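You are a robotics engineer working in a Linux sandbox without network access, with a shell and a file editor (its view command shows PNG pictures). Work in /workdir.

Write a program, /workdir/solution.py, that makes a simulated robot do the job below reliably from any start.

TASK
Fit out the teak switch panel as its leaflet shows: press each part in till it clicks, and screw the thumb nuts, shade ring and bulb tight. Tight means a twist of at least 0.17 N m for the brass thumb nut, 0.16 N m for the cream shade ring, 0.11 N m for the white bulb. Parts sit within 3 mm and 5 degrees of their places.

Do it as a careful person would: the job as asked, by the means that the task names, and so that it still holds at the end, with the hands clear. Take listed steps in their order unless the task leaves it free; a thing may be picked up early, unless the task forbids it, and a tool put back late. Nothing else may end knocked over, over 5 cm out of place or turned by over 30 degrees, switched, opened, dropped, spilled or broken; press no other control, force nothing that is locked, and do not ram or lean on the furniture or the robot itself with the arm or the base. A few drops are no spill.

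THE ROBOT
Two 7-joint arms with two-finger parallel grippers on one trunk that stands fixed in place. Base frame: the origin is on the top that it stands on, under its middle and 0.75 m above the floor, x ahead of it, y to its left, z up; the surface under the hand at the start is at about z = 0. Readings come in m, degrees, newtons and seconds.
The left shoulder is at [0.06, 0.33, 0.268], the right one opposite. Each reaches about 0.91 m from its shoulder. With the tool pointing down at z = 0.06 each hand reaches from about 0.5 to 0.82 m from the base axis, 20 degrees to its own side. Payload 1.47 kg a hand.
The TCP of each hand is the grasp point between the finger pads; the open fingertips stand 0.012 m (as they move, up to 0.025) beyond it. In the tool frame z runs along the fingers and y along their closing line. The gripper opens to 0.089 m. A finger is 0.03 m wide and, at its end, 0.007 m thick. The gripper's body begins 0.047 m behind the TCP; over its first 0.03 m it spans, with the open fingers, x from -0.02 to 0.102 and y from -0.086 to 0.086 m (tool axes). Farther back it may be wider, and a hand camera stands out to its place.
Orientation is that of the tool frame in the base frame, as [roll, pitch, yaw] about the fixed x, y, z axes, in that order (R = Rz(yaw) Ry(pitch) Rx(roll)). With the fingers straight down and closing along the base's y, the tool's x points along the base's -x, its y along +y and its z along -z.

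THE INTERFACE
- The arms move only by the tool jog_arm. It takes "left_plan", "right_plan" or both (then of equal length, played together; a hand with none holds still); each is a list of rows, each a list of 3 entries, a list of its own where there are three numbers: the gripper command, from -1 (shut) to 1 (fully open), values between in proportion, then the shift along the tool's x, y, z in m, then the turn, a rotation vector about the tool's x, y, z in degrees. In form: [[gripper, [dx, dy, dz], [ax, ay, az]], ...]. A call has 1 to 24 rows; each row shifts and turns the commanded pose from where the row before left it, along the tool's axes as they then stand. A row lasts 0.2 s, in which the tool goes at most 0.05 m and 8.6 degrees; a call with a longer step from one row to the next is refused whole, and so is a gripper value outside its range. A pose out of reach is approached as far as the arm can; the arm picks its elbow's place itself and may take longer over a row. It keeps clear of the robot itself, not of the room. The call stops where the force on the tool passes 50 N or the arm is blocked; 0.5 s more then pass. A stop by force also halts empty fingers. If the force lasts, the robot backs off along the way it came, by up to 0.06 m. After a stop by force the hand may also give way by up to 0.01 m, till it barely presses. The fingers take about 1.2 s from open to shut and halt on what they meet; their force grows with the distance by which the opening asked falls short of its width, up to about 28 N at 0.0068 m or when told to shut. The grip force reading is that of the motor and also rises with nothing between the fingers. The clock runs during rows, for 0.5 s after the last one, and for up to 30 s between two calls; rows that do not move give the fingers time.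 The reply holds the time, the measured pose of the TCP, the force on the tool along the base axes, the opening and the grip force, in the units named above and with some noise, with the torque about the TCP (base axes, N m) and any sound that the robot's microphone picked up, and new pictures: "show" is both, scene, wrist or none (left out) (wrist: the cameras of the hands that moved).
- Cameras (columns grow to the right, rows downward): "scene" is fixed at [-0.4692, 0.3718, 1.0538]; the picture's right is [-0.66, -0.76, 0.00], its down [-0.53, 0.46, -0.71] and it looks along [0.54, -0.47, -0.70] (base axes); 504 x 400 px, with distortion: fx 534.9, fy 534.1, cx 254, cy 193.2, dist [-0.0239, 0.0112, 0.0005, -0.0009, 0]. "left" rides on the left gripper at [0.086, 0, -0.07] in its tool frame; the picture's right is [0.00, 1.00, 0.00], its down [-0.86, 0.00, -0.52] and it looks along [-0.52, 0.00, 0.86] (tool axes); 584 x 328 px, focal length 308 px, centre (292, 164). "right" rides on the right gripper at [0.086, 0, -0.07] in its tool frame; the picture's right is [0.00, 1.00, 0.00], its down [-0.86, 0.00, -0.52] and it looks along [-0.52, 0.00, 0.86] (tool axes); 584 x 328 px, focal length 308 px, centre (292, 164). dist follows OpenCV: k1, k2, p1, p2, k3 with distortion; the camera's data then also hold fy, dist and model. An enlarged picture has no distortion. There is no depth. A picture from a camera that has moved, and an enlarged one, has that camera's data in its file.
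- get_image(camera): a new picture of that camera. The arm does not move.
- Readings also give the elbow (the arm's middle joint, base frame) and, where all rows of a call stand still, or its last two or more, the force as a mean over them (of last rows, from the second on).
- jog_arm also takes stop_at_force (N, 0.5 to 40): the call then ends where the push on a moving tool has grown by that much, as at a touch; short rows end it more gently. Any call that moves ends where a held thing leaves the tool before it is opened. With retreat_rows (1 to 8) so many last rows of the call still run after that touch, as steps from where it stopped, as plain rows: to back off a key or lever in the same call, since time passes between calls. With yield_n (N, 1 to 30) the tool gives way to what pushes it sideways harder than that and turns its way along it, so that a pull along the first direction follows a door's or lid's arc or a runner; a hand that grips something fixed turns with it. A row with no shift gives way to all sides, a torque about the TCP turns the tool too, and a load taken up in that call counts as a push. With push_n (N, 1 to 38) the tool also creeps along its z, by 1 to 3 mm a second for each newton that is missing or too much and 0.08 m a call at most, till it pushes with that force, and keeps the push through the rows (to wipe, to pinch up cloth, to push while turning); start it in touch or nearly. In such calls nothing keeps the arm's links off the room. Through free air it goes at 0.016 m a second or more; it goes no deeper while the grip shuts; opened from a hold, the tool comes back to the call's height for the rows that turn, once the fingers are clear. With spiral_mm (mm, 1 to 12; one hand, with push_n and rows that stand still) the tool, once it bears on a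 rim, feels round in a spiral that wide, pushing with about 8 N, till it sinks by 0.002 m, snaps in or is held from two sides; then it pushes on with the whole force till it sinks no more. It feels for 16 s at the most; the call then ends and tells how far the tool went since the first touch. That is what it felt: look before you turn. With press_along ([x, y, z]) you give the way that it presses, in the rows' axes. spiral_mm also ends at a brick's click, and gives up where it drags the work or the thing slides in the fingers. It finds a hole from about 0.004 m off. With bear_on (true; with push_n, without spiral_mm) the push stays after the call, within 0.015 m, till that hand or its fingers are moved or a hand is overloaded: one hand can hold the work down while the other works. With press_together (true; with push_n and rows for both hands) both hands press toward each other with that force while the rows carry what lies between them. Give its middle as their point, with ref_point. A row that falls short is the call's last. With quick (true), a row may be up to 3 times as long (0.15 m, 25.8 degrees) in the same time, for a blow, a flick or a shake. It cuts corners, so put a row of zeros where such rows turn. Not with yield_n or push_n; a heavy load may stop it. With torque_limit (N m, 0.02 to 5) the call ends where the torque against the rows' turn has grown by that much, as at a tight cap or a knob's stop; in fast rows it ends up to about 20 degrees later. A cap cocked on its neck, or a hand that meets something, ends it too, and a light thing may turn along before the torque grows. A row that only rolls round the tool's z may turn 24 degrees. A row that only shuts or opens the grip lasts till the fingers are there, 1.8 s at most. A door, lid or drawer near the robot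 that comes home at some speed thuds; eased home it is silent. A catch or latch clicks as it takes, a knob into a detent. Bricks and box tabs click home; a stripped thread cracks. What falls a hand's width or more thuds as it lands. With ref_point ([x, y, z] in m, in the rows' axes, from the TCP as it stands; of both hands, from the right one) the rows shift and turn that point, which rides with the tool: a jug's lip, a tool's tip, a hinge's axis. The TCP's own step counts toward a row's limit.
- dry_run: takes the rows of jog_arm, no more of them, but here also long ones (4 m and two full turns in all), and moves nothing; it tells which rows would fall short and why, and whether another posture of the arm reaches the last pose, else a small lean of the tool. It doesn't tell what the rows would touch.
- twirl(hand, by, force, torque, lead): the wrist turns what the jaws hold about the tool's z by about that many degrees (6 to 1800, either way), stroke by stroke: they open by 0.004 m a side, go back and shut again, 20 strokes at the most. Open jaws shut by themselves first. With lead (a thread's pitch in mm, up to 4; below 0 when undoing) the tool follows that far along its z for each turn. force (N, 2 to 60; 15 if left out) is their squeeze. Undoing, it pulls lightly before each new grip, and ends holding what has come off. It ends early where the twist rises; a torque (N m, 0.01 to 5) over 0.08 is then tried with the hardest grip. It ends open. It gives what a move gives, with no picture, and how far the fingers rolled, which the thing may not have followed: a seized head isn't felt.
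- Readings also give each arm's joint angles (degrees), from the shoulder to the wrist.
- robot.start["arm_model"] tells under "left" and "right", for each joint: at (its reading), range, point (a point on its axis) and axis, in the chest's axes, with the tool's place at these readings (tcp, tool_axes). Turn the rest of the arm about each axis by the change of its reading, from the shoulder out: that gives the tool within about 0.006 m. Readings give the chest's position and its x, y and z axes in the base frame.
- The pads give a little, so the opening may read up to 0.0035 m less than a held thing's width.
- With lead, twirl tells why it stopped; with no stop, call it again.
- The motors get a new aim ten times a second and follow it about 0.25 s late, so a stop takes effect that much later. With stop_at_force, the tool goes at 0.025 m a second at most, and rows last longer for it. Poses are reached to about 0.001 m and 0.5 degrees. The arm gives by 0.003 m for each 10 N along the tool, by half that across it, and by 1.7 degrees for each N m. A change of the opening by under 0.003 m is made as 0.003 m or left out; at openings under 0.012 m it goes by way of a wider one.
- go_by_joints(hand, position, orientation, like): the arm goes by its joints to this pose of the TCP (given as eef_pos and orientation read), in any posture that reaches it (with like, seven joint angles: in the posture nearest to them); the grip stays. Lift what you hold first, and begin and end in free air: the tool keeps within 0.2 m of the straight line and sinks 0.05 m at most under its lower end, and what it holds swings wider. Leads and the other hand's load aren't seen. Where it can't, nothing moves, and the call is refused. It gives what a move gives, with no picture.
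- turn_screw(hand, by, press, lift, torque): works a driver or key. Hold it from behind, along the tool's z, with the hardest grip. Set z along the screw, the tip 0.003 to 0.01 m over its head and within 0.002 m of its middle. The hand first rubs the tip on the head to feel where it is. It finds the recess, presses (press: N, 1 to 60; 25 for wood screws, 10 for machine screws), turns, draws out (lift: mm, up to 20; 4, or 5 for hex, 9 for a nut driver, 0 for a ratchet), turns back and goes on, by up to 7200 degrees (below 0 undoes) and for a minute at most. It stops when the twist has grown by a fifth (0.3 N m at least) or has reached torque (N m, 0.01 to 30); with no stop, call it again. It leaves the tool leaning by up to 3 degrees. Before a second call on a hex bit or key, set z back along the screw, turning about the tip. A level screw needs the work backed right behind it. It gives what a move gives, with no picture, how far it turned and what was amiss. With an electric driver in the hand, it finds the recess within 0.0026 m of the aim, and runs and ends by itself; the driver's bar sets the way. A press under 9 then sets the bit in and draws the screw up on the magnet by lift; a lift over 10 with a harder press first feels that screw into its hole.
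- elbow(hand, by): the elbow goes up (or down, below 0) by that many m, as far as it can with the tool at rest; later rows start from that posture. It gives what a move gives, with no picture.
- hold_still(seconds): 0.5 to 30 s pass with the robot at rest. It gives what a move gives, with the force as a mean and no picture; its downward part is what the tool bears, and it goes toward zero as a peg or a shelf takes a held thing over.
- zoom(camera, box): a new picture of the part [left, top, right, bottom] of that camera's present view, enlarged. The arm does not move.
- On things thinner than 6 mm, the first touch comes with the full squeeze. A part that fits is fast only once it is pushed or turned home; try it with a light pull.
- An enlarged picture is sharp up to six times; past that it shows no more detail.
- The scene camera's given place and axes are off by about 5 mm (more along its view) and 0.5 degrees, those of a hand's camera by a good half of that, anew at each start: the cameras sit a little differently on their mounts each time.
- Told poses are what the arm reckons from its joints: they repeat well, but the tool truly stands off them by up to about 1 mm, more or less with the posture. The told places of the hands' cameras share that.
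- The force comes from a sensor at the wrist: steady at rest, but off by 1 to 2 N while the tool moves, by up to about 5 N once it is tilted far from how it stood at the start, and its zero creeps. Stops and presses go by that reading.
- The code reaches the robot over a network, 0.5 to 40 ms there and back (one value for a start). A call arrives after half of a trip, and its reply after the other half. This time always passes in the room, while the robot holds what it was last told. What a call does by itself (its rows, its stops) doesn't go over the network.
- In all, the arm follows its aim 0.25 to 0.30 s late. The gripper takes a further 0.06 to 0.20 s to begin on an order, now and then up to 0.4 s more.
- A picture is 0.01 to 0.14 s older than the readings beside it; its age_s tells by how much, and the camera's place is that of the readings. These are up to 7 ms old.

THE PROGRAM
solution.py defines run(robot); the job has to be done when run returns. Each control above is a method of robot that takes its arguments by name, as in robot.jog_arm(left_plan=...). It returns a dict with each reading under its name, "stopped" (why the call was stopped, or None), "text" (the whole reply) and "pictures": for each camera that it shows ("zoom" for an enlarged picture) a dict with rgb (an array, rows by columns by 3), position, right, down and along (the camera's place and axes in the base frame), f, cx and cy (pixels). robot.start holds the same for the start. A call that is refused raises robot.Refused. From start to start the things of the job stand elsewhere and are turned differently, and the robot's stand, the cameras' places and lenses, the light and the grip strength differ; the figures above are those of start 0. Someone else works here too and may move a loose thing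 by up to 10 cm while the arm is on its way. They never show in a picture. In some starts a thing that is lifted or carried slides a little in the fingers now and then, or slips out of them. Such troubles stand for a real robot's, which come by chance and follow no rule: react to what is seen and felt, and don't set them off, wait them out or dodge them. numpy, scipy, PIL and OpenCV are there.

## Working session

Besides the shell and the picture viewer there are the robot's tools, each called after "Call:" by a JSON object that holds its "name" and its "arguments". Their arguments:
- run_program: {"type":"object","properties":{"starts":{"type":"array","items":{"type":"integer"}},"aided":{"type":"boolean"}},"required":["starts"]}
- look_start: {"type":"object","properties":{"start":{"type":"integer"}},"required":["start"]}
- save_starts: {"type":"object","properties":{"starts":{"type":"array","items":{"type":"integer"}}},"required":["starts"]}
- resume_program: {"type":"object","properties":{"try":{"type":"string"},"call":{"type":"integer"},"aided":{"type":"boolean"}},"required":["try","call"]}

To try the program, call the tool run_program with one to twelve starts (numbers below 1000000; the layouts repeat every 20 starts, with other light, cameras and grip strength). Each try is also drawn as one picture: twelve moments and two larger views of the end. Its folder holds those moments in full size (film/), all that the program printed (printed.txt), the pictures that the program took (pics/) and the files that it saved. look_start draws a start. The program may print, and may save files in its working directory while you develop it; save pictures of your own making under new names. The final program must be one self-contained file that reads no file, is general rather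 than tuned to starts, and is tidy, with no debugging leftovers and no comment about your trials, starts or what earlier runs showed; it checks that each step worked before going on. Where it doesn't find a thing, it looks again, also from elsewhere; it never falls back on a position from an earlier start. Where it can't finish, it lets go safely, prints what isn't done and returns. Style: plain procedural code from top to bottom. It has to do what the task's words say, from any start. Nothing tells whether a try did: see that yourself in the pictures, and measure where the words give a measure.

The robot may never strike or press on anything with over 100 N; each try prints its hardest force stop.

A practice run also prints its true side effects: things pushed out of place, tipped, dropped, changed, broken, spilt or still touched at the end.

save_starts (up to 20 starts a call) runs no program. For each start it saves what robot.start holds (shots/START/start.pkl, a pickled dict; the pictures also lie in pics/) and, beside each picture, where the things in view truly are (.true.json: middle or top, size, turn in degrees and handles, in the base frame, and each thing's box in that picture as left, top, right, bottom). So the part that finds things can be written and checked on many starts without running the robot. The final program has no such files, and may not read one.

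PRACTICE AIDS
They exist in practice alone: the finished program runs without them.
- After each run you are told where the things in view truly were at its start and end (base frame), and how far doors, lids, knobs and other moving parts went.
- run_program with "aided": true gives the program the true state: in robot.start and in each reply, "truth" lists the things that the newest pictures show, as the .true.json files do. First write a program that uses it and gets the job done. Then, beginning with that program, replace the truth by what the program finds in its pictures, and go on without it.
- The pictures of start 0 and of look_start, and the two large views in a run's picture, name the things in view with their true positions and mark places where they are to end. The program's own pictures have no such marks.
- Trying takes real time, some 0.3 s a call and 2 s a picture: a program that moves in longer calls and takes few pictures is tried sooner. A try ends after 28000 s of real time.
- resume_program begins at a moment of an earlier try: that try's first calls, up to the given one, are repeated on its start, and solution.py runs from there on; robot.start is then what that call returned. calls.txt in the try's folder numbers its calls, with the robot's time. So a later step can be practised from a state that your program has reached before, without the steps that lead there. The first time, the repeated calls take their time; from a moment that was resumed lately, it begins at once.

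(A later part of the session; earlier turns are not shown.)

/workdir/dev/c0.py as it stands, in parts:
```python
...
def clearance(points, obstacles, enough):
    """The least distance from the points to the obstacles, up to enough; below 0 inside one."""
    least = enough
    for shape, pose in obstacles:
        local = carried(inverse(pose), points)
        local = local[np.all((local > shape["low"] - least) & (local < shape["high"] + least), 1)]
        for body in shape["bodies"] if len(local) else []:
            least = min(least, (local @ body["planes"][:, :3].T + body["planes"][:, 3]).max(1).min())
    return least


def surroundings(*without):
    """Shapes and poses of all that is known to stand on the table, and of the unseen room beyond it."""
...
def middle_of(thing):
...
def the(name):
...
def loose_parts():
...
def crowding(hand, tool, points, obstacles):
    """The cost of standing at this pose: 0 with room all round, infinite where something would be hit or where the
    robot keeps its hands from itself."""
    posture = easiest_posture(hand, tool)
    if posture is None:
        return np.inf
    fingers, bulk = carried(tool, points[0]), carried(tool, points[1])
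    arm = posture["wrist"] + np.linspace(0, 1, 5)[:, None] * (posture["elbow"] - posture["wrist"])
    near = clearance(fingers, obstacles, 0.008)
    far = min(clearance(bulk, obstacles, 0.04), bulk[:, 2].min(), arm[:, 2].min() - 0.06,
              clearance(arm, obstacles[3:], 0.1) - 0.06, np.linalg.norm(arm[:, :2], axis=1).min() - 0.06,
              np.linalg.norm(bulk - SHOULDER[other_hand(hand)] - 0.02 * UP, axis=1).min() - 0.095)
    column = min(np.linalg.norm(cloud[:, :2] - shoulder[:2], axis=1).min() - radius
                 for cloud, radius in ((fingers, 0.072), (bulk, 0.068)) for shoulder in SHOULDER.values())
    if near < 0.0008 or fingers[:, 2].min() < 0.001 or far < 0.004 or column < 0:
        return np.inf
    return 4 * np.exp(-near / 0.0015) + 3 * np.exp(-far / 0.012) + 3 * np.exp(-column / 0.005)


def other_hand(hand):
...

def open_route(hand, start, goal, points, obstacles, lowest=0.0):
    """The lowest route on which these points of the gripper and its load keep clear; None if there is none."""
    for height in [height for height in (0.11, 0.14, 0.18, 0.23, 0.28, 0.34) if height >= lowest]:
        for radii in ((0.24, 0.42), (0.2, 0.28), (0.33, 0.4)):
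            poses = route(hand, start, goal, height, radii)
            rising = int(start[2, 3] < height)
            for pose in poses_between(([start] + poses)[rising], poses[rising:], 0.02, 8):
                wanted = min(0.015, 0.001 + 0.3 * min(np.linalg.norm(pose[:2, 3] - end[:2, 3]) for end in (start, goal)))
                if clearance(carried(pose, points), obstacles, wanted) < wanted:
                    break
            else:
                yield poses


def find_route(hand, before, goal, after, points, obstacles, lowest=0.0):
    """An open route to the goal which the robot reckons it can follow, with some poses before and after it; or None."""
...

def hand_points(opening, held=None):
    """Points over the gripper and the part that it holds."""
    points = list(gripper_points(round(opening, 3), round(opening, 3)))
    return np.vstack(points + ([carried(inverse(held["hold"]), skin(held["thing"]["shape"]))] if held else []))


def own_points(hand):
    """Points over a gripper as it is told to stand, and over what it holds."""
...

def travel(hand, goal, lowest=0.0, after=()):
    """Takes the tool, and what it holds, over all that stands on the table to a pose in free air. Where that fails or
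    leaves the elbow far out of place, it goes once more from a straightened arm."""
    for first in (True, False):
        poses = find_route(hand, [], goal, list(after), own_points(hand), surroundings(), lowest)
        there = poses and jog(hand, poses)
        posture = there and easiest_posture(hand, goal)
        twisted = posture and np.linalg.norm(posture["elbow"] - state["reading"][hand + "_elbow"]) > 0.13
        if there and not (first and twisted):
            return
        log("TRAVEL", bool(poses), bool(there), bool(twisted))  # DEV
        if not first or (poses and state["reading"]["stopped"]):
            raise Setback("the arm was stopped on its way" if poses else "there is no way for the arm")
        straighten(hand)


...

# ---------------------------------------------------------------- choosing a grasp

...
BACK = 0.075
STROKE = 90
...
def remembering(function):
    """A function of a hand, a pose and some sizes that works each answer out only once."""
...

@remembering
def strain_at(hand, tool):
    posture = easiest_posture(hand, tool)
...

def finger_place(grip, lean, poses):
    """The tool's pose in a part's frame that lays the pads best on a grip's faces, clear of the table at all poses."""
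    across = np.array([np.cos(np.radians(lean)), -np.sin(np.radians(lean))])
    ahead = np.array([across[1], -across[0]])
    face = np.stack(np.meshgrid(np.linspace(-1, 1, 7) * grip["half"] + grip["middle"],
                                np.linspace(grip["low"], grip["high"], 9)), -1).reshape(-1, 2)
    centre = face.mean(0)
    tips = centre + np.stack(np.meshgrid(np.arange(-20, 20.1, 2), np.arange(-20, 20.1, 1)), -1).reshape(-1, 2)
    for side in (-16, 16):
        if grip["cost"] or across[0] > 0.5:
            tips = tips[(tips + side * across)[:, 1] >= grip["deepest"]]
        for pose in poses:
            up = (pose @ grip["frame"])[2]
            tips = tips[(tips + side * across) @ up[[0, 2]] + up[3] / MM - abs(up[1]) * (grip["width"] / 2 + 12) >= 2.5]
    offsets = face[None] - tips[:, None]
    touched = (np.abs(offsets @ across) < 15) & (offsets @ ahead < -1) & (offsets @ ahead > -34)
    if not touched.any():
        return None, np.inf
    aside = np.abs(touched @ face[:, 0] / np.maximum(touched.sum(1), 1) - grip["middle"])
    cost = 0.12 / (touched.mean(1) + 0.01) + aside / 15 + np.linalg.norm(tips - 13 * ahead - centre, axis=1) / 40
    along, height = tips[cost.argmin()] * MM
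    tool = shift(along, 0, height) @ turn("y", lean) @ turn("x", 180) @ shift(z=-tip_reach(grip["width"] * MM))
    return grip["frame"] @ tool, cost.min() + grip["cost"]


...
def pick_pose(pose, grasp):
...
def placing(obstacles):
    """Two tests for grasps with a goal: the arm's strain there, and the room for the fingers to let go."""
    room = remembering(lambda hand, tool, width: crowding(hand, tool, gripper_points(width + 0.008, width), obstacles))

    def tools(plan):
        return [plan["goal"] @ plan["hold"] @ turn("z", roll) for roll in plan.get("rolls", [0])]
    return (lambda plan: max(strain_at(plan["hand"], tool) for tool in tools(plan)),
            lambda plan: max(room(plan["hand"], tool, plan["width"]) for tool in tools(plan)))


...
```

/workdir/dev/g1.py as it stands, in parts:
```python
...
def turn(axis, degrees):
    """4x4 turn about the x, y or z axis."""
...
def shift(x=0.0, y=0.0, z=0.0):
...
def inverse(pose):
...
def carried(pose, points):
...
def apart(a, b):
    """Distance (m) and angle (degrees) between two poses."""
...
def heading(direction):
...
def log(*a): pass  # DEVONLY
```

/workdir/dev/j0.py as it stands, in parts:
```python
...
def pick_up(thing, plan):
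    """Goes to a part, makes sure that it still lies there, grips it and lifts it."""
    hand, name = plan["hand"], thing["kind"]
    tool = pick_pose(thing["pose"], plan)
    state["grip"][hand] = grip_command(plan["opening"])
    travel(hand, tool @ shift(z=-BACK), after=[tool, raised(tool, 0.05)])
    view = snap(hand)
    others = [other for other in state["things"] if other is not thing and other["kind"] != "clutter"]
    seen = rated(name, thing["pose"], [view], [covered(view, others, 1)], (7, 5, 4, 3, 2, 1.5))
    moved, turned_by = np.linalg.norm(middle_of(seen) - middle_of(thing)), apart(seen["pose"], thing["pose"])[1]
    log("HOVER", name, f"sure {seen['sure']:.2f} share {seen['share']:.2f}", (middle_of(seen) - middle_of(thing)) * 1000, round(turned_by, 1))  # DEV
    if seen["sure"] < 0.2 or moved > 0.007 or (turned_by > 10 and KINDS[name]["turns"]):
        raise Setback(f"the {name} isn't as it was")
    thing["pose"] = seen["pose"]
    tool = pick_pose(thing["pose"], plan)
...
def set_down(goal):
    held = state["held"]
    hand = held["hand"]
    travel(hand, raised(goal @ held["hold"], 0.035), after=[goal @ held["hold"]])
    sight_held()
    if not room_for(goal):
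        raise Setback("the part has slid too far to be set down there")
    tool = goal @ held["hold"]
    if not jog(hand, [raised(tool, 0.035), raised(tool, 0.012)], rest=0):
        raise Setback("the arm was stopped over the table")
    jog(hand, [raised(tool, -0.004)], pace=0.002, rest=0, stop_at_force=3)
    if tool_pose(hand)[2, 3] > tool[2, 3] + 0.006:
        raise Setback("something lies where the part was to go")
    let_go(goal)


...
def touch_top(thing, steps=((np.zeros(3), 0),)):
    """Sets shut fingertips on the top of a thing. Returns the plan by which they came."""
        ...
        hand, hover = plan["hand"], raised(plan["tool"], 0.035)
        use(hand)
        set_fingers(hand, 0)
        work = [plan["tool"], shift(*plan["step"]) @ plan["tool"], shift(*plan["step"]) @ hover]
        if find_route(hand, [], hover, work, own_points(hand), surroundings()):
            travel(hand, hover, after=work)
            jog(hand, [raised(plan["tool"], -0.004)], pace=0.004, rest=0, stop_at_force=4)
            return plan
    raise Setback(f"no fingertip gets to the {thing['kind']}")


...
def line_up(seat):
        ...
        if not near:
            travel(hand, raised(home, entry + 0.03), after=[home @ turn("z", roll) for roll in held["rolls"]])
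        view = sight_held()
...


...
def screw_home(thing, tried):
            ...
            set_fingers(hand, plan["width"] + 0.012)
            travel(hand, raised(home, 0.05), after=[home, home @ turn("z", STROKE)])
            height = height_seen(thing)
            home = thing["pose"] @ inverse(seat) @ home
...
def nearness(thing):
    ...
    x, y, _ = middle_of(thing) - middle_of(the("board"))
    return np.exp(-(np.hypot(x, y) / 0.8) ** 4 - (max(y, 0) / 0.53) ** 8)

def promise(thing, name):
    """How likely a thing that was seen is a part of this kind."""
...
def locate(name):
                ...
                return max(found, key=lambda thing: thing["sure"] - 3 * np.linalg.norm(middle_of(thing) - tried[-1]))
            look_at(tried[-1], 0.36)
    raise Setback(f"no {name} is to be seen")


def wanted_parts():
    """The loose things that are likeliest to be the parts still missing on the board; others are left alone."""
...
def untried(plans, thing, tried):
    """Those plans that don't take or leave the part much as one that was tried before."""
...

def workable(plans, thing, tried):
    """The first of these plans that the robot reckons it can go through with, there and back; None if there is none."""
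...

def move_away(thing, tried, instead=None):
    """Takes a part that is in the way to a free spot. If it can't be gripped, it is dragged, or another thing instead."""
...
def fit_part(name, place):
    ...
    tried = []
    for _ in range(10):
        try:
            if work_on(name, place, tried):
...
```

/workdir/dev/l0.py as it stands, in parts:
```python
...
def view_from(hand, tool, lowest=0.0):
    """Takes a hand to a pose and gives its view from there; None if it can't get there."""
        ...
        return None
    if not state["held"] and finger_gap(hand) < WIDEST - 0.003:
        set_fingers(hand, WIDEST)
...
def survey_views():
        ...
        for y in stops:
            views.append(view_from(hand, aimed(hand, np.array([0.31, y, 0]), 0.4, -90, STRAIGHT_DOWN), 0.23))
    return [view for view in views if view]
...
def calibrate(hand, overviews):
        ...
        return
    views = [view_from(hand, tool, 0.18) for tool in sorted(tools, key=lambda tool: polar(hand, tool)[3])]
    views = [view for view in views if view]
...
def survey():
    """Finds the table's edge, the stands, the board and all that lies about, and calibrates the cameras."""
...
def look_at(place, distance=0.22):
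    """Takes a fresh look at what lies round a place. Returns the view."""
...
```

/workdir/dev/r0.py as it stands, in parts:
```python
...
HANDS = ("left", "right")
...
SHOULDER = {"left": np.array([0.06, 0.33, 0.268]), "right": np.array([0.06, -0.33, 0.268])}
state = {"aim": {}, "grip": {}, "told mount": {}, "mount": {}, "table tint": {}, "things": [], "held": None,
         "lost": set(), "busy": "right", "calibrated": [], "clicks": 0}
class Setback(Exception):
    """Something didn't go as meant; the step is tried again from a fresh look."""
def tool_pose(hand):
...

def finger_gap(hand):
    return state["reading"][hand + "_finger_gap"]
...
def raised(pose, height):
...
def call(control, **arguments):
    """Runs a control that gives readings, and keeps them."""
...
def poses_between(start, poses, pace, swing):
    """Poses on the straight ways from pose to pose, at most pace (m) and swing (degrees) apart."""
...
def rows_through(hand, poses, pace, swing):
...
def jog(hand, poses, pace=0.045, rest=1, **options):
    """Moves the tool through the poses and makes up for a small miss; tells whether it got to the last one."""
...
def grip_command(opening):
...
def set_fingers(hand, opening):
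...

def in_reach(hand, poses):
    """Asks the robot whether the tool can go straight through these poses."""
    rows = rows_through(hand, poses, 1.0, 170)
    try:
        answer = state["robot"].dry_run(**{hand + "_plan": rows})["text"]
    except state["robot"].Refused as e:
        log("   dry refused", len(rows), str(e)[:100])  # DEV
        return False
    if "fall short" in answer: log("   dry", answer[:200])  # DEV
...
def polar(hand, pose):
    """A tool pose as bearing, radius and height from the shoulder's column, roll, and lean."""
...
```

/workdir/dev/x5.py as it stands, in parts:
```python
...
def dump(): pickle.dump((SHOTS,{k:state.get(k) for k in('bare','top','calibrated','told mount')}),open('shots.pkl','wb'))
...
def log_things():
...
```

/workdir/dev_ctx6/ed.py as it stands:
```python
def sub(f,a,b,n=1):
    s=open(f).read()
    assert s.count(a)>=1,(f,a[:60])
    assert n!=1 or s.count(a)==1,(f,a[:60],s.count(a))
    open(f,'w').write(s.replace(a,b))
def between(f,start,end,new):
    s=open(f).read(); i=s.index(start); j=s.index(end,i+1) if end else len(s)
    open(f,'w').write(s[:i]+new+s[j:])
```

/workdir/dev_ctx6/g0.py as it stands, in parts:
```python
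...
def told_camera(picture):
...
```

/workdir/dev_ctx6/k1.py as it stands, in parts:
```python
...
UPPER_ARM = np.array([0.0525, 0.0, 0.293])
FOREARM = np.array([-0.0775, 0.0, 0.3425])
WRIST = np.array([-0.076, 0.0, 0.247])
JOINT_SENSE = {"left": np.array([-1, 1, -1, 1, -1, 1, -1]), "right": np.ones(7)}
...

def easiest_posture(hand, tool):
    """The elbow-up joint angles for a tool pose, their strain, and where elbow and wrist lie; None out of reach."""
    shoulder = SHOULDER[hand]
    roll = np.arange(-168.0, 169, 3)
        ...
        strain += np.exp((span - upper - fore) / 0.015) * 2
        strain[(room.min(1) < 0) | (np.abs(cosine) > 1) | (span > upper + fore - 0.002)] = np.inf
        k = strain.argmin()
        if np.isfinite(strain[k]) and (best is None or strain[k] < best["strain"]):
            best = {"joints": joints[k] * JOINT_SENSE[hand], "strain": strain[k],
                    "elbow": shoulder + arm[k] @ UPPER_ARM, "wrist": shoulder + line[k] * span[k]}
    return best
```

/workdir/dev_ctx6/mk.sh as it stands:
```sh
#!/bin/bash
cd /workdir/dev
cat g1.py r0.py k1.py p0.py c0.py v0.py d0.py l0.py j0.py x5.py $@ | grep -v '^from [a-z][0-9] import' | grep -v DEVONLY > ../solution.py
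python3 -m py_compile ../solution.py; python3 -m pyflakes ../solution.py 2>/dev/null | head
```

```bash
cd /workdir; cp -r dev dev_ctx7; cd dev; python3 - <<'E'
from ed import *
# r0
between('r0.py','def in_reach(hand, poses):',None,'''def rehearse(hand, poses):
    """What the robot says of taking the tool straight through these poses."""
    answer = state["robot"].dry_run(**{hand + "_plan": rows_through(hand, poses, 1.0, 170)})["text"]
    if "fall short" in answer: log("   dry", len(poses), answer[:260])  # DEV
    return answer


def in_reach(hand, poses):
    return "fall short" not in rehearse(hand, poses)
''')
sub('r0.py','''def finger_gap(hand):''','''def joint_angles(hand):
    return np.array(state["reading"][hand + "_joint angles"])


def finger_gap(hand):''')
# k1
sub('k1.py','''def easiest_posture(hand, tool):
    """The elbow-up joint angles for a tool pose, their strain, and where elbow and wrist lie; None out of reach."""
''','''def posture_of(hand, joints):
    """Where the elbow and the wrist lie and how the tool stands at these joint angles."""
    angles = joints * JOINT_SENSE[hand]
    elbow = shift(*SHOULDER[hand]) @ turn("z", angles[0]) @ turn("y", angles[1]) @ turn("z", angles[2]) @ shift(*UPPER_ARM)
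    wrist = elbow @ turn("y", angles[3]) @ shift(*FOREARM) @ turn("z", angles[4]) @ turn("y", angles[5])
    tool = wrist @ shift(*WRIST) @ turn("z", angles[6] + 180)
    return {"joints": joints, "tool": tool, "elbow": elbow[:3, 3], "wrist": wrist[:3, 3]}


def easiest_posture(hand, tool, like=None):
    """The elbow-up posture of least strain for a tool pose, near another posture if one is given; None out of reach."""
''')
sub('k1.py','''        strain[(room.min(1)''','''        if like:
            strain += np.sum(((joints * JOINT_SENSE[hand] - like["joints"]) / 40) ** 2, 1)
        strain[(room.min(1)''')
sub('k1.py','''"strain": strain[k],
''','''"strain": strain[k], "tool": tool,
''')
open('k1.py','a').write('''

def forearm(posture):
    return np.linspace(posture["wrist"], posture["elbow"], 5)
''')
# c0
sub('c0.py','''    least = enough
    for shape, pose in obstacles:
        local''','''    least, low, high = enough, points.min(0), points.max(0)
    for shape, pose in obstacles:
        middle = carried(pose, shape["middle"])
        if np.linalg.norm(middle - np.clip(middle, low, high)) > shape["radius"] + max(least, 0):
            continue
        local''')
sub('c0.py','''    arm = posture["wrist"] + np.linspace(0, 1, 5)[:, None] * (posture["elbow"] - posture["wrist"])
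''','''    arm = forearm(posture)
''')
between('c0.py','def open_route(','def hand_points(','')
between('c0.py','def travel(hand','# ---------------------------------------------------------------- choosing a grasp','''def keeps_clear(clouds, obstacles, least, most):
    """Whether points that move from cloud to cloud keep a margin from the table and the obstacles. The margin grows
    from the least, or what there is at the start, to the most with the way from either end."""
    def room(cloud):
        return min(clearance(cloud, obstacles, most), cloud[:, 2].min())

    ends = [(clouds[0], min(least, room(clouds[0]) - 0.001)), (clouds[-1], least)]
    return all(room(cloud) >= min(most, *(base + 0.3 * np.abs(cloud - end)[:, :2].max() for end, base in ends))
               for cloud in clouds[::-1])


def line_clear(start, goal, points):
    clouds = [carried(pose, points) for pose in poses_between(start, [start, goal], 0.02, 8)]
    return keeps_clear(clouds, surroundings(), 0.001, 0.015)


def swing_clear(hand, first, last, points):
    """Whether the arm keeps clear, and near enough to the straight way, as its joints go evenly between two postures."""
    count = 3 + int(np.abs(last["joints"] - first["joints"]).max() / 4)
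    stages = [posture_of(hand, joints) for joints in np.linspace(first["joints"], last["joints"], count)]
    places = np.array([stage["tool"][:3, 3] for stage in stages])
    straight = np.linspace(places[0], places[-1], 40)
    stray = np.linalg.norm(places[:, None] - straight, axis=2).min(1).max()
    return (stray < 0.18 and places[:, 2].min() > straight[:, 2].min() - 0.04
            and keeps_clear([forearm(stage) for stage in stages], surroundings()[3:], 0.065, 0.085)
            and keeps_clear([carried(stage["tool"], points) for stage in stages], surroundings(), 0.008, 0.03))


# ---------------------------------------------------------------- getting about

CRUISE = (0.15, 0.21, 0.28, 0.35)


def bearing_of(hand, pose):
    return heading(pose[:3, 3] - SHOULDER[hand])


def station(hand, bearing, radius=0.32, height=0.36):
    """The posture with the tool straight down at a place in free air, given from the shoulder's column."""
    return easiest_posture(hand, shift(*SHOULDER[hand][:2], height) @ turn("z", bearing) @ shift(radius) @ turn("x", 180))


def poses_over(hand, pose, height):
    """Poses so much higher: straight up, back along the fingers, and up and away from the column or toward it."""
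    outward = height / 2 * turn("z", bearing_of(hand, pose))[:3, 0]
    return [raised(pose, height), pose @ shift(z=-height)] + [shift(*way * outward) @ raised(pose, height) for way in (1, -1)]


def rise(hand, height):
    goals = poses_over(hand, state["aim"][hand], height)
    return jog(hand, [next((goal for goal in goals if in_reach(hand, [goal])), goals[0])])


def by_joints(hand, posture):
    """Takes the arm to a posture. Tells whether it got there."""
    tool = posture["tool"]
    try:
        reply = call("go_by_joints", hand=hand, position=tool[:3, 3].tolist(), like=posture["joints"].tolist(),
                     orientation=Rotation.from_matrix(tool[:3, :3]).as_euler("xyz", degrees=True).tolist())
    except state["robot"].Refused as e:
        log("JOINTS REFUSED", str(e)[:200])  # DEV
        return False
    if np.abs(joint_angles(hand) - posture["joints"]).max() > 12: log("JOINTS OFF", (joint_angles(hand) - posture["joints"]).round())  # DEV
    if reply["stopped"]:
        raise Setback("the arm was stopped on its way")
    return True


def go_straight(hand, goal, after, points):
    """Takes the tool straight to a pose if the way is open and it can go on from there. Tells whether it did."""
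    if not line_clear(state["aim"][hand], goal, points) or not in_reach(hand, [goal, *after]):
        return False
    there = jog(hand, [goal])
    if state["reading"]["stopped"]:
        raise Setback("the arm was stopped on its way")
    return there


def swings(hand, there, height, points):
    """Yields lists of postures by which the arm can swing to stand over a posture, at about this height."""
    now, goal = posture_of(hand, joint_angles(hand)), there["tool"]
    side = 1 if hand == "left" else -1
    midway = station(hand, side * np.clip(side * (bearing_of(hand, now["tool"]) + bearing_of(hand, goal)) / 2, -50, 80))
    for pose in poses_over(hand, goal, height - goal[2, 3]) if goal[2, 3] < height - 0.01 else [goal]:
        over = easiest_posture(hand, pose, there)
        if over and np.abs(over["joints"] - there["joints"]).max() < 100 and line_clear(pose, goal, points):
            via = posture_of(hand, np.r_[midway["joints"][:6], (now["joints"][6] + over["joints"][6]) / 2])
            for stops in ([over], [via, over]) if height > CRUISE[0] else [[over]]:
                if all(swing_clear(hand, first, last, points) for first, last in zip([now] + stops, stops)):
                    yield stops


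def travel(hand, goal, after=(), lowest=0.0):
    """Takes the tool, and what it holds, over all that stands on the table to a pose in free air from which it can go
    on through some more poses. Tells whether it got there."""
    points = own_points(hand)
    there = easiest_posture(hand, goal, easiest_posture(hand, after[0]) if after else None)
    if not there:
        return False
    if np.abs(there["joints"] - joint_angles(hand)).max() < 30 and go_straight(hand, goal, after, points):
        return True
    for height in [height for height in CRUISE if height >= lowest]:
        if tool_pose(hand)[2, 3] < height - 0.01:
            rise(hand, height - tool_pose(hand)[2, 3])
        stops = next(swings(hand, there, height, points), None)
        if stops and all(by_joints(hand, stop) for stop in stops):
            if go_straight(hand, goal, after, points):
                return True
            log("TRAVEL no descent")  # DEV
            return (stops[-1]["tool"] is not goal and swing_clear(hand, stops[-1], there, points) and by_joints(hand, there)
                    and go_straight(hand, goal, after, points))
    log("TRAVEL no swing")  # DEV
    return False


def reach(hand, goal, after=()):
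    if not travel(hand, goal, after):
        raise Setback("there is no way for the arm")


# An arm that waits stands out on its own side, where it leaves the most room for the other; it comes and goes by its gate.
GATE = {"left": station("left", 80), "right": station("right", -80)}
PARKING = {"left": station("left", 130, 0.52, 0.3), "right": station("right", -130, 0.52, 0.3)}


def is_parked(hand):
    return apart(PARKING[hand]["tool"], tool_pose(hand))[0] < 0.02


def park(hand):
    if not is_parked(hand):
        reach(hand, GATE[hand]["tool"])
        by_joints(hand, PARKING[hand])


def use(hand):
    """Gets one hand ready for work, with the other out of its way."""
    park(other_hand(hand))
    state["busy"] = hand
    if is_parked(hand):
        by_joints(hand, GATE[hand])


''')
between('c0.py','@remembering\ndef strain_at','def finger_place','''posture_at = remembering(easiest_posture)


def strain_at(hand, *tools):
    """The greatest strain at some poses; infinite if one is out of reach or the wrist must unwind between them."""
    postures = [posture_at(hand, tool) for tool in tools]
    if not all(postures) or np.ptp([posture["joints"][6] for posture in postures]) > 150:
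        return np.inf
    return max(posture["strain"] for posture in postures)


''')
sub('c0.py','''lambda plan: max(strain_at(plan["hand"], tool) for tool in tools(plan)),''','''lambda plan: strain_at(plan["hand"], *tools(plan)),''')
# l0
between('l0.py','''    try:
        use(hand)
        travel(hand, tool, lowest)''','''    if not state["held"] and finger_gap''','''    use(hand)
    if not travel(hand, tool, lowest=lowest):
        log("NO VIEW")  # DEV
        return None
''')
sub('l0.py','STRAIGHT_DOWN), 0.23))','STRAIGHT_DOWN), 0.25))')
sub('l0.py','view_from(hand, tool, 0.18) for tool in sorted(tools, key=lambda tool: polar(hand, tool)[3])]','view_from(hand, tool, 0.2) for tool in sorted(tools, key=lambda tool: posture_at(hand, tool)["joints"][6])]')
# j0
sub('j0.py','''    """Goes to a part, makes sure that it still lies there, grips it and lifts it."""
    hand, name = plan["hand"], thing["kind"]
    tool = pick_pose(thing["pose"], plan)
    state["grip"][hand] = grip_command(plan["opening"])
    travel(hand, tool @ shift(z=-BACK), after=[tool, raised(tool, 0.05)])
''','''    """Makes sure that a part still lies before the hand, grips it and lifts it."""
    hand, name = plan["hand"], thing["kind"]
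''')
sub('j0.py','''travel(hand, raised(goal @ held["hold"], 0.035), after=[goal @ held["hold"]])''','''reach(hand, raised(goal @ held["hold"], 0.035), [goal @ held["hold"]])''')
sub('j0.py','''        if find_route(hand, [], hover, work, own_points(hand), surroundings()):
            travel(hand, hover, after=work)
''','''        if attainable(hand, *work[:2]) and travel(hand, hover, work):
''')
sub('j0.py','''travel(hand, raised(home, entry + 0.03), after=[home @''','''reach(hand, raised(home, entry + 0.03), [home @''')
sub('j0.py','''            travel(hand, raised(home, 0.05), after=[home, home @ turn("z", STROKE)])
''','''            reach(hand, raised(home, 0.05), [home, home @ turn("z", STROKE)])
''')
between('j0.py','def workable(','def move_away(','''def approach(plans, thing, tried):
    """Takes the open hand to a part by the first of these plans that the robot reckons it can go through with. Returns
    that plan; None if there is none."""
    for plan in itertools.islice(untried(plans, thing, tried), 16):
        hand, tool, later = plan["hand"], pick_pose(thing["pose"], plan), plan["goal"] @ plan["hold"]
        use(hand)
        if abs(finger_gap(hand) - plan["opening"]) > 0.004:
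            set_fingers(hand, plan["opening"])
        state["grip"][hand] = grip_command(plan["opening"])
        onward = attainable(hand, *(later @ turn("z", roll) for roll in plan.get("rolls", [0])))
        tried.append((hand, tool if onward else later))
        log("REHEARSED", hand, round(plan["cost"], 1), onward)  # DEV
        if onward and attainable(hand, tool) and travel(hand, tool @ shift(z=-BACK), [tool, raised(tool, 0.03)]):
            return plan
    return None


''')
sub('j0.py','workable(','approach(',0)
sub('j0.py','for _ in range(10):\n        try:','for _ in range(14):\n        try:')
sub('r0.py','''def in_reach(hand, poses):
    return "fall short" not in rehearse(hand, poses)
''','''def in_reach(hand, poses):
    return "fall short" not in rehearse(hand, poses)


def attainable(hand, *poses):
    """Whether the arm has some posture, clear of the robot, for each of these poses."""
    return all("no clear posture" not in rehearse(hand, [pose]) for pose in poses)
''')
sub('r0.py','''    if "fall short" in answer: log("   dry", len(poses), answer[:260])  # DEV
''','')
sub('r0.py','''    return "fall short" not in rehearse(hand, poses)
''','''    answer = rehearse(hand, poses)  # DEV
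    if "fall short" in answer: log("   dry", len(poses), answer[:260])  # DEV
    return "fall short" not in answer  # DEV
    return "fall short" not in rehearse(hand, poses)
''')
E
grep -n "polar\|find_route\|straighten\|parking(\|contextlib" *.py | grep -v "^t[0-9]\|^x[0-9]"; ./mk.sh; cat ../runs/03*/log.txt | grep '^   dry' | grep -o "; [a-z][^;]*$" | sed -E 's/[-0-9.]+/N/g' | cut -c1-100| sort | uniq -c | sort -rn | head -20
```

```text
e7.py:13:        p=route('right',state['aim']['right'],from_polar('right',[th,r,z,0,0,0]))
g1.py:1:import contextlib
   1240 ; another posture of the arm reaches the last pose)
     56 ; no clear posture reaches the last pose from here)
     42 ; it does with the tool turned by [N
     28 ; it does with the tool turne
      6 ; it does with the tool turned by [N,
      6 ; it does with the tool turned by
      5 ; it does with the tool turned b
      3 ; it does with the tool turned by [N, N
      2 ; it does with the tool turned
      1 ; it does with the tool tur
      1 ; it does with the tool tu
```

```bash
cd /workdir/runs; for r in 030_start117 030_start118; do grep "THING board" $r/log.txt; grep "^LOOK\|^SETBACK" $r/log.txt | tail -32 | head -12 | cut -c1-230; done; cd ../dev; cat t10.py | head -40; ls ../shots | head -30 | tr '\n' ' '
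```

```text
THING board [ 0.296 -0.381  0.034] 1.0 0.57 
SETBACK brown module no brown module is to be seen
LOOK brown module [0.231 0.146 0.022] [('brown module', 0.63, 1.0, [-0.0, -0.0, -0.0], [])]
LOOK brown module [ 0.12  -0.541  0.015] [('brown socket', 0.59, 1.0, [-0.0, -0.0, -0.0], [])]
LOOK brown module [0.231 0.146 0.022] [('brown module', 0.64, 1.0, [-1.0, -0.0, -0.0], [])]
LOOK brown module [ 0.121 -0.541  0.015] [('brown socket', 0.56, 1.0, [-0.0, -0.0, 0.0], [])]
SETBACK brown module no brown module is to be seen
LOOK brown module [0.232 0.146 0.022] [('brown module', 0.63, 1.0, [-1.0, -0.0, -0.0], [])]
LOOK brown module [ 0.12  -0.541  0.015] [('brown socket', 0.57, 1.0, [0.0, -1.0, -0.0], [])]
LOOK brown module [0.231 0.145 0.022] [('brown module', 0.63, 1.0, [-0.0, 0.0, -0.0], [])]
LOOK brown module [ 0.121 -0.541  0.015] [('brown socket', 0.58, 1.0, [-0.0, -1.0, 0.0], [])]
SETBACK brown module no brown module is to be seen
LOOK brown module [0.231 0.146 0.022] [('brown module', 0.63, 1.0, [-0.0, -0.0, -0.0], [])]
THING board [ 0.296 -0.251  0.034] 1.0 0.65 
LOOK bell module [0.238 0.029 0.022] [('bell module', 0.8, 1.0, [0.0, 0.0, -0.0], [])]
LOOK thumb nut [ 0.38  -0.007  0.009] [('thumb nut', 0.72, 1.0, [-0.0, 1.0, 0.0], [])]
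LOOK thumb nut [0.247 0.268 0.009] [('thumb nut', 0.71, 1.0, [0.0, 0.0, 0.0], [])]
LOOK thumb nut [0.247 0.268 0.009] [('thumb nut', 0.67, 1.0, [1.0, -0.0, 0.0], [])]
SETBACK thumb nut no thumb nut is to be seen
LOOK thumb nut [0.248 0.269 0.009] [('thumb nut', 0.74, 1.0, [-1.0, -0.0, 0.0], [])]
LOOK thumb nut [0.247 0.268 0.009] [('thumb nut', 0.66, 1.0, [1.0, 1.0, 0.0], [])]
SETBACK thumb nut no thumb nut is to be seen
LOOK thumb nut [0.248 0.269 0.009] [('thumb nut', 0.7, 1.0, [-1.0, -1.0, 0.0], [])]
LOOK thumb nut [0.247 0.268 0.009] [('thumb nut', 0.69, 1.0, [1.0, 1.0, 0.0], [])]
SETBACK thumb nut no thumb nut is to be seen
LOOK thumb nut [0.248 0.269 0.009] [('thumb nut', 0.72, 1.0, [-1.0, -1.0, 0.0], [])]
from data import *
from d0 import *
import time,collections
def fmt(p,th): return f"{p['hand'][0]} c{p['cost']:.0f} w{p['width']*1000:.0f} s{slant(pick_pose(th['pose'],p)):.0f}/{slant(p['goal']@p['hold']):.0f}"+(f" a{p['askew']}" if p['askew'] else '')
for s in eval(sys.argv[1]):
    K,S,F,bare,top=pickle.load(open(f'/workdir/tmp/found{s}.pkl','rb'))
    for t in K+F: t['shape']=KINDS[t['kind']]['shape']
    F=[t for t in F if abs(middle_of(t)[1]-K[0]['pose'][1,3])<0.62]
    for t in F:
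        if t['pose'][2,2]<-0.5 or (t['kind'].endswith('module') and t['pose'][2,2]<0.5):
            g=[g for g in t['guesses'] if g['pose'][2,2]>0.9 and g['kind']==t['kind']]
            if g: t['pose']=g[0]['pose']
    F.sort(key=lambda t:-t['sure']+max(0,abs(middle_of(t)[1]-K[0]['pose'][1,3])-0.47)*5)
    F=[t for i,t in enumerate(F) if all(np.linalg.norm(middle_of(t)-middle_of(u))>0.017 for u in F[:i])]
    state.update(things=K+S+F,bare=bare,top=top,busy='right',calibrated=['right']+['left']*int(K[0]['pose'][1,3]>-0.4))
    B=K[0]['pose']; out=[]; T0=time.time()
    for name,p in [x for st in STEPS for x in st]:
        th=next((t for t in state['things'] if t['kind']==name and 'seat' not in t),None)
        if th is None: out.append('no '+name); continue
        seat=B@shift(*np.array(p)*MM); t0=time.time()
        if name=='cover strip':
            for o in loose_parts():
                if gap_between(o,th)<0.003:
                    pl=next(ferry_plans(o,None,free_spots(o,middle_of(o))),None)
                    out.append('clear '+o['kind']+' '+(fmt(pl,o) if pl else 'FAIL'))
                    if pl: o['pose']=pl['goal']
        pl=next(direct_plans(th,seat,GENTLE),None)
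        r=min(np.linalg.norm(middle_of(th)[:2]-SHOULDER[h][:2]) for h in HANDS)
        if pl is None:
            pl=next(ferry_plans(th,seat,free_spots(th,seat[:3,3])),None) if name in PARTS else None
            if pl: out.append(f"ferry {name} r{r:.2f} {fmt(pl,th)} {time.time()-t0:.0f}s")
            elif (pl:=next(direct_plans(th,seat,STEEP),None)): out.append(f"steep {name} r{r:.2f} {fmt(pl,th)}")
            else:
                pl=next(direct_plans(th,seat,STEEP,[o for o in loose_parts() if o is not th]),None)
                out.append(f"{'BLOCKED' if pl else 'FAIL'} {name} r{r:.2f} {middle_of(th)[:2].round(2)} {time.time()-t0:.0f}s")
        elif pl['cost']>9: out.append(f"hard {name} r{r:.2f} {fmt(pl,th)}")
        if pl: state['busy']=pl['hand']
        th['pose']=seat; th['seat']=1
    print(s,B[:2,3].round(2),f'{time.time()-T0:.0f}s',' | '.join(out),flush=True)
0 1 10 11 12 13 14 15 16 17 18 19 2 3 4 5 6 7 8 9 
```

```bash
cd /workdir/dev; python3 - <<'E'
import glob,re,numpy as np
seen={}
for d in sorted(glob.glob('/workdir/runs/0[2-3]*')):
    try: L=[l for l in open(d+'/log.txt') if l.startswith('THING')]
    except: continue
    if not L: continue
    s=int(d.split('start')[1])
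    T=[(re.match(r'THING ([a-z ]+) \[',l).group(1),np.array(l.split('[')[1].split(']')[0].split(),float),l.split(']')[1].split()) for l in L]
    b=T[0][1]
    seen[s%20]=(s,b[1],[(k,round(p[1]-b[1],2),r[1]) for k,p,r in T if p[1]-b[1]>0.42 and k not in('stand','clutter')])
for k in sorted(seen): print(k,seen[k])
E
```

```text
0 (0, np.float64(-0.351), [('bell module', np.float64(0.43), '0.66'), ('white module', np.float64(0.66), '0.54'), ('bulb', np.float64(0.63), '0.28'), ('thumb nut', np.float64(0.47), '0.88'), ('fuse carrier', np.float64(0.45), '0.72'), ('thumb nut', np.float64(0.59), '0.43')])
1 (1, np.float64(-0.018), [('white module', np.float64(0.63), '0.55'), ('fuse carrier', np.float64(0.59), '0.27'), ('fuse carrier', np.float64(0.46), '0.79'), ('knob', np.float64(0.5), '0.31'), ('knob', np.float64(0.49), '0.3'), ('regulator', np.float64(0.66), '0.25'), ('regulator', np.float64(0.66), '0.25'), ('thumb nut', np.float64(0.56), '0.35'), ('regulator', np.float64(0.66), '0.41')])
2 (102, np.float64(-0.25), [('red module', np.float64(0.48), '0.62'), ('knob', np.float64(0.53), '0.42'), ('knob', np.float64(0.53), '0.37'), ('white module', np.float64(0.67), '0.4'), ('fuse carrier', np.float64(0.64), '0.26'), ('thumb nut', np.float64(0.59), '0.41')])
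3 (3, np.float64(-0.449), [('knob', np.float64(0.65), '0.37'), ('knob', np.float64(0.52), '0.3'), ('fuse carrier', np.float64(0.62), '0.25'), ('brown module', np.float64(0.44), '0.7'), ('thumb nut', np.float64(0.59), '0.46')])
4 (104, np.float64(-0.022), [('knob', np.float64(0.5), '0.38'), ('knob', np.float64(0.5), '0.4'), ('white module', np.float64(0.63), '0.54'), ('bulb', np.float64(0.6), '0.34'), ('fuse carrier', np.float64(0.44), '0.72'), ('regulator', np.float64(0.66), '0.4'), ('regulator', np.float64(0.66), '0.43'), ('thumb nut', np.float64(0.56), '0.31')])
5 (5, np.float64(-0.35), [('fuse carrier', np.float64(0.66), '0.41'), ('bulb', np.float64(0.63), '0.33'), ('white module', np.float64(0.45), '0.75'), ('fuse carrier', np.float64(0.65), '0.27')])
6 (6, np.float64(-0.239), [('knob', np.float64(0.52), '0.37'), ('bell module', np.float64(0.46), '0.75'), ('knob', np.float64(0.52), '0.29'), ('white module', np.float64(0.66), '0.43'), ('fuse carrier', np.float64(0.62), '0.26'), ('brown module', np.float64(0.45), '0.63'), ('thumb nut', np.float64(0.58), '0.35')])
7 (7, np.float64(-0.246), [('knob', np.float64(0.53), '0.43'), ('red module', np.float64(0.45), '0.67'), ('white module', np.float64(0.66), '0.4'), ('knob', np.float64(0.53), '0.37'), ('fuse carrier', np.float64(0.62), '0.26'), ('thumb nut', np.float64(0.59), '0.41')])
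8 (108, np.float64(-0.097), [('knob', np.float64(0.64), '0.52'), ('brown module', np.float64(0.45), '0.64'), ('bulb', np.float64(0.62), '0.32'), ('white module', np.float64(0.52), '0.76'), ('knob', np.float64(0.53), '0.26'), ('bell module', np.float64(0.44), '0.57'), ('thumb nut', np.float64(0.59), '0.36')])
9 (109, np.float64(-0.545), [('fuse carrier', np.float64(0.62), '0.25'), ('white module', np.float64(0.66), '0.42'), ('knob', np.float64(0.52), '0.34'), ('knob', np.float64(0.52), '0.39'), ('white module', np.float64(0.44), '0.7'), ('thumb nut', np.float64(0.59), '0.52')])
10 (110, np.float64(-0.258), [('knob', np.float64(0.54), '0.4'), ('white module', np.float64(0.45), '0.74'), ('fuse carrier', np.float64(0.63), '0.27'), ('knob', np.float64(0.54), '0.42'), ('white module', np.float64(0.67), '0.44'), ('thumb nut', np.float64(0.46), '0.83'), ('fuse carrier', np.float64(0.42), '0.75'), ('thumb nut', np.float64(0.6), '0.35')])
12 (112, np.float64(-0.125), [('white module', np.float64(0.64), '0.56'), ('brown module', np.float64(0.45), '0.58'), ('bulb', np.float64(0.61), '0.26'), ('thumb nut', np.float64(0.42), '0.84'), ('knob', np.float64(0.5), '0.28'), ('knob', np.float64(0.5), '0.28'), ('white socket', np.float64(0.66), '0.36'), ('fuse carrier', np.float64(0.62), '0.26'), ('thumb nut', np.float64(0.57), '0.5')])
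17 (117, np.float64(-0.381), [('white module', np.float64(0.46), '0.7'), ('bulb', np.float64(0.66), '0.26'), ('knob', np.float64(0.56), '0.33'), ('white module', np.float64(0.44), '0.66'), ('brown module', np.float64(0.53), '0.59'), ('red module', np.float64(0.43), '0.56'), ('thumb nut', np.float64(0.48), '0.78'), ('thumb nut', np.float64(0.62), '0.53')])
18 (118, np.float64(-0.251), [('knob', np.float64(0.53), '0.43'), ('white module', np.float64(0.44), '0.7'), ('white module', np.float64(0.67), '0.41'), ('knob', np.float64(0.53), '0.35'), ('thumb nut', np.float64(0.52), '0.89'), ('fuse carrier', np.float64(0.62), '0.26'), ('fuse carrier', np.float64(0.43), '0.75'), ('thumb nut', np.float64(0.59), '0.4')])
```

```bash
cd /workdir/dev; python3 - <<'E'
from ed import *
sub('j0.py','(max(y, 0) / 0.53) ** 8','(max(y, 0) / 0.6) ** 8')
sub('j0.py','''            look_at(tried[-1], 0.36)
    raise Setback(f"no {name} is to be seen")''','''            look_at(tried[-1], 0.36)
    remote = [thing for thing in loose_parts() if thing["kind"] == name and thing["sure"] > 0.5]
    if not remote:
        raise Setback(f"no {name} is to be seen")
    return max(remote, key=lambda thing: promise(thing, name))''')
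sub('g1.py','import contextlib\n','')
E
cat > x7.py <<'E'
def run(robot):
    state.update(robot=robot, reading=robot.start)
    for hand in HANDS:
        state["aim"][hand], state["grip"][hand] = tool_pose(hand), 1.0
        state["mount"][hand] = state["told mount"][hand] = inverse(tool_pose(hand)) @ told_camera(robot.start["pictures"][hand])
    survey(); log_things()
    by=middle_of(the("board"))[1]
    for place in [middle_of(t) for t in loose_parts() if middle_of(t)[1]-by>0.47 and t['sure']>0.3]:
        look_at(place)
        log("LOOK",place,round(place[1]-by,2),[(t["kind"], round(float(t["sure"]), 2), round(float(t["pose"][2, 2]), 1)) for t in loose_parts() if np.linalg.norm(middle_of(t)-place)<0.07])
    dump()
    # swing through the stand
    use("left"); sy=middle_of(the("stand"))[1] if abs(by)<0.1 else None
    if sy is not None:
        a=shift(0.47,0.3,0.16)@turn("z",-100)@turn("x",180); b=shift(0.6,-0.05,0.04)@turn("z",40)@turn("x",180)
        a=shift(0.3,0.3,0.07)@turn("z",-100)@turn("x",180); b=shift(0.25,-0.15,0.2)@turn("z",0)@turn("x",180)
        a=shift(0.63,0.25,0.13)@turn("z",-60)@turn("x",180); b=shift(0.42,-0.15,0.13)@turn("z",20)@turn("x",180)
        state["things"]=[t for t in state["things"] if t["kind"]!="stand"]
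        log("go",travel("left",a)); q0=joint_angles("left"); pb=easiest_posture("left",b)
        try: by_joints("left",pb)
        except Setback: pass
        log("SHARE",(joint_angles("left")-q0)/(pb["joints"]-q0),pb["joints"]-q0)
E
./mk.sh x7.py
```

```text
(no output)
```

Call:
{"name": "run_program", "arguments": {"starts": [4,2], "aided": true}}

```text
start 4: the program crashed; ended at 2 s after 4 calls; force stops 0; side effects: none; picture: runs/032_start4/film.png
truly, at the start (base frame, m): teak board middle [0.269, -0.022, 0.034], turned -92.0 degrees; cream cover strip middle [0.44, -0.02, 0.005], turned -92.0 degrees; white switch module middle [0.534, 0.204, 0.022], turned 76.0 degrees; brown switch module middle [0.262, 0.212, 0.022], turned 105.0 degrees; white switch module middle [0.188, 0.185, 0.022], turned -67.0 degrees; brown switch module middle [0.176, 0.33, 0.022], turned 171.0 degrees; black bell push module middle [0.338, 0.303, 0.022], turned -75.0 degrees; brass thumb nut middle [0.395, 0.16, 0.009], turned -43.0 degrees; brass thumb nut middle [0.418, 0.235, 0.009], turned -38.0 degrees; porcelain fuse carrier middle [0.167, 0.413, 0.022], turned -121.0 degrees; porcelain fuse carrier middle [0.244, 0.281, 0.022], turned 30.0 degrees; white socket module middle [0.29, -0.451, 0.015], turned -140.0 degrees; brown socket module middle [0.23, -0.307, 0.015], turned -38.0 degrees; black charger middle [0.071, -0.223, 0.011], turned -156.0 degrees; green night light middle [0.46, -0.214, 0.013], turned -28.0 degrees; grey regulator module middle [0.338, -0.261, 0.021], turned 138.0 degrees
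truly, at the end (base frame, m): teak board middle [0.269, -0.022, 0.034], turned -92.0 degrees; cream cover strip middle [0.44, -0.02, 0.005], turned -92.0 degrees; white switch module middle [0.534, 0.204, 0.022], turned 76.0 degrees; brown switch module middle [0.262, 0.212, 0.022], turned 105.0 degrees; white switch module middle [0.188, 0.185, 0.022], turned -67.0 degrees; brown switch module middle [0.176, 0.33, 0.022], turned 171.0 degrees; black bell push module middle [0.338, 0.303, 0.022], turned -75.0 degrees; brass thumb nut middle [0.395, 0.16, 0.009], turned -43.0 degrees; brass thumb nut middle [0.418, 0.235, 0.009], turned -38.0 degrees; porcelain fuse carrier middle [0.167, 0.413, 0.022], turned -121.0 degrees; porcelain fuse carrier middle [0.244, 0.281, 0.022], turned 30.0 degrees; white socket module middle [0.29, -0.451, 0.015], turned -140.0 degrees; brown socket module middle [0.23, -0.307, 0.015], turned -38.0 degrees; black charger middle [0.071, -0.223, 0.011], turned -156.0 degrees; green night light middle [0.46, -0.214, 0.013], turned -28.0 degrees; grey regulator module middle [0.338, -0.261, 0.021], turned 138.0 degrees
Traceback (most recent call last):
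  File "solution.py", line 2282, in run
    survey(); log_things()
    ~~~~~~^^
  File "solution.py", line 1592, in survey
    views = survey_views()
  File "solution.py", line 1517, in survey_views
    views.append(view_from(hand, aimed(hand, np.array([0.31, y, 0]), 0.4, -90, STRAIGHT_DOWN), 0.25))
                 ~~~~~~~~~^^^^^^^^^^^^^^^^^^^^^^^^^^^^^^^^^^^^^^^^^^^^^^^^^^^^^^^^^^^^^^^^^^^^^^^^^^
  File "solution.py", line 1494, in view_from
    use(hand)
    ~~~^^^^^^
  File "solution.py", line 755, in use
    park(other_hand(hand))
    ~~~~^^^^^^^^^^^^^^^^^^
  File "solution.py", line 749, in park
    reach(hand, GATE[hand]["tool"])
    ~~~~~^^^^^^^^^^^^^^^^^^^^^^^^^^
  File "solution.py", line 735, in reach
    raise Setback("there is no way for the arm")
<run_path>.Setback: there is no way for the arm

start 2: the program ran to its end; ended at 155 s after 129 calls; force stops 0; side effects: none; picture: runs/032_start2/film.png
truly, at the start (base frame, m): teak board middle [0.275, -0.25, 0.034], turned -90.0 degrees; cream cover strip middle [0.415, -0.13, 0.005], turned -83.0 degrees; red indicator module middle [0.33, 0.23, 0.022], turned -88.0 degrees; white switch module middle [0.289, 0.018, 0.022], turned -6.0 degrees; white switch module middle [0.326, 0.145, 0.022], turned -46.0 degrees; brown switch module middle [0.142, 0.119, 0.022], turned 45.0 degrees; white switch module middle [0.176, 0.052, 0.022], turned 175.0 degrees; brown switch module middle [0.13, -0.202, 0.022], turned -91.0 degrees; black bell push module middle [0.031, 0.149, 0.022], turned 29.0 degrees; brass thumb nut middle [0.237, 0.056, 0.009], turned 38.0 degrees; brass thumb nut middle [0.41, 0.045, 0.009], turned 171.0 degrees; porcelain fuse carrier middle [0.5,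 0.107, 0.022], turned 90.0 degrees; porcelain fuse carrier middle [0.148, -0.058, 0.022], turned -5.0 degrees; white socket module middle [0.283, -0.568, 0.015], turned -38.0 degrees; brown socket module middle [0.32, -0.657, 0.015], turned 118.0 degrees; green night light middle [0.416, -0.336, 0.031], turned 65.0 degrees
truly, at the end (base frame, m): teak board middle [0.275, -0.25, 0.034], turned -90.0 degrees; cream cover strip middle [0.415, -0.13, 0.005], turned -83.0 degrees; red indicator module middle [0.33, 0.23, 0.022], turned -88.0 degrees; white switch module middle [0.289, 0.018, 0.022], turned -6.0 degrees; white switch module middle [0.326, 0.145, 0.022], turned -46.0 degrees; brown switch module middle [0.142, 0.119, 0.022], turned 45.0 degrees; white switch module middle [0.176, 0.052, 0.022], turned 175.0 degrees; brown switch module middle [0.13, -0.202, 0.022], turned -91.0 degrees; black bell push module middle [0.031, 0.149, 0.022], turned 29.0 degrees; brass thumb nut middle [0.237, 0.056, 0.009], turned 38.0 degrees; brass thumb nut middle [0.41, 0.045, 0.009], turned 171.0 degrees; porcelain fuse carrier middle [0.5, 0.107, 0.022], turned 90.0 degrees; porcelain fuse carrier middle [0.148, -0.058, 0.022], turned -5.0 degrees; white socket module middle [0.283, -0.568, 0.015], turned -38.0 degrees; brown socket module middle [0.32, -0.657, 0.015], turned 118.0 degrees; green night light middle [0.416, -0.336, 0.031], turned 65.0 degrees
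```

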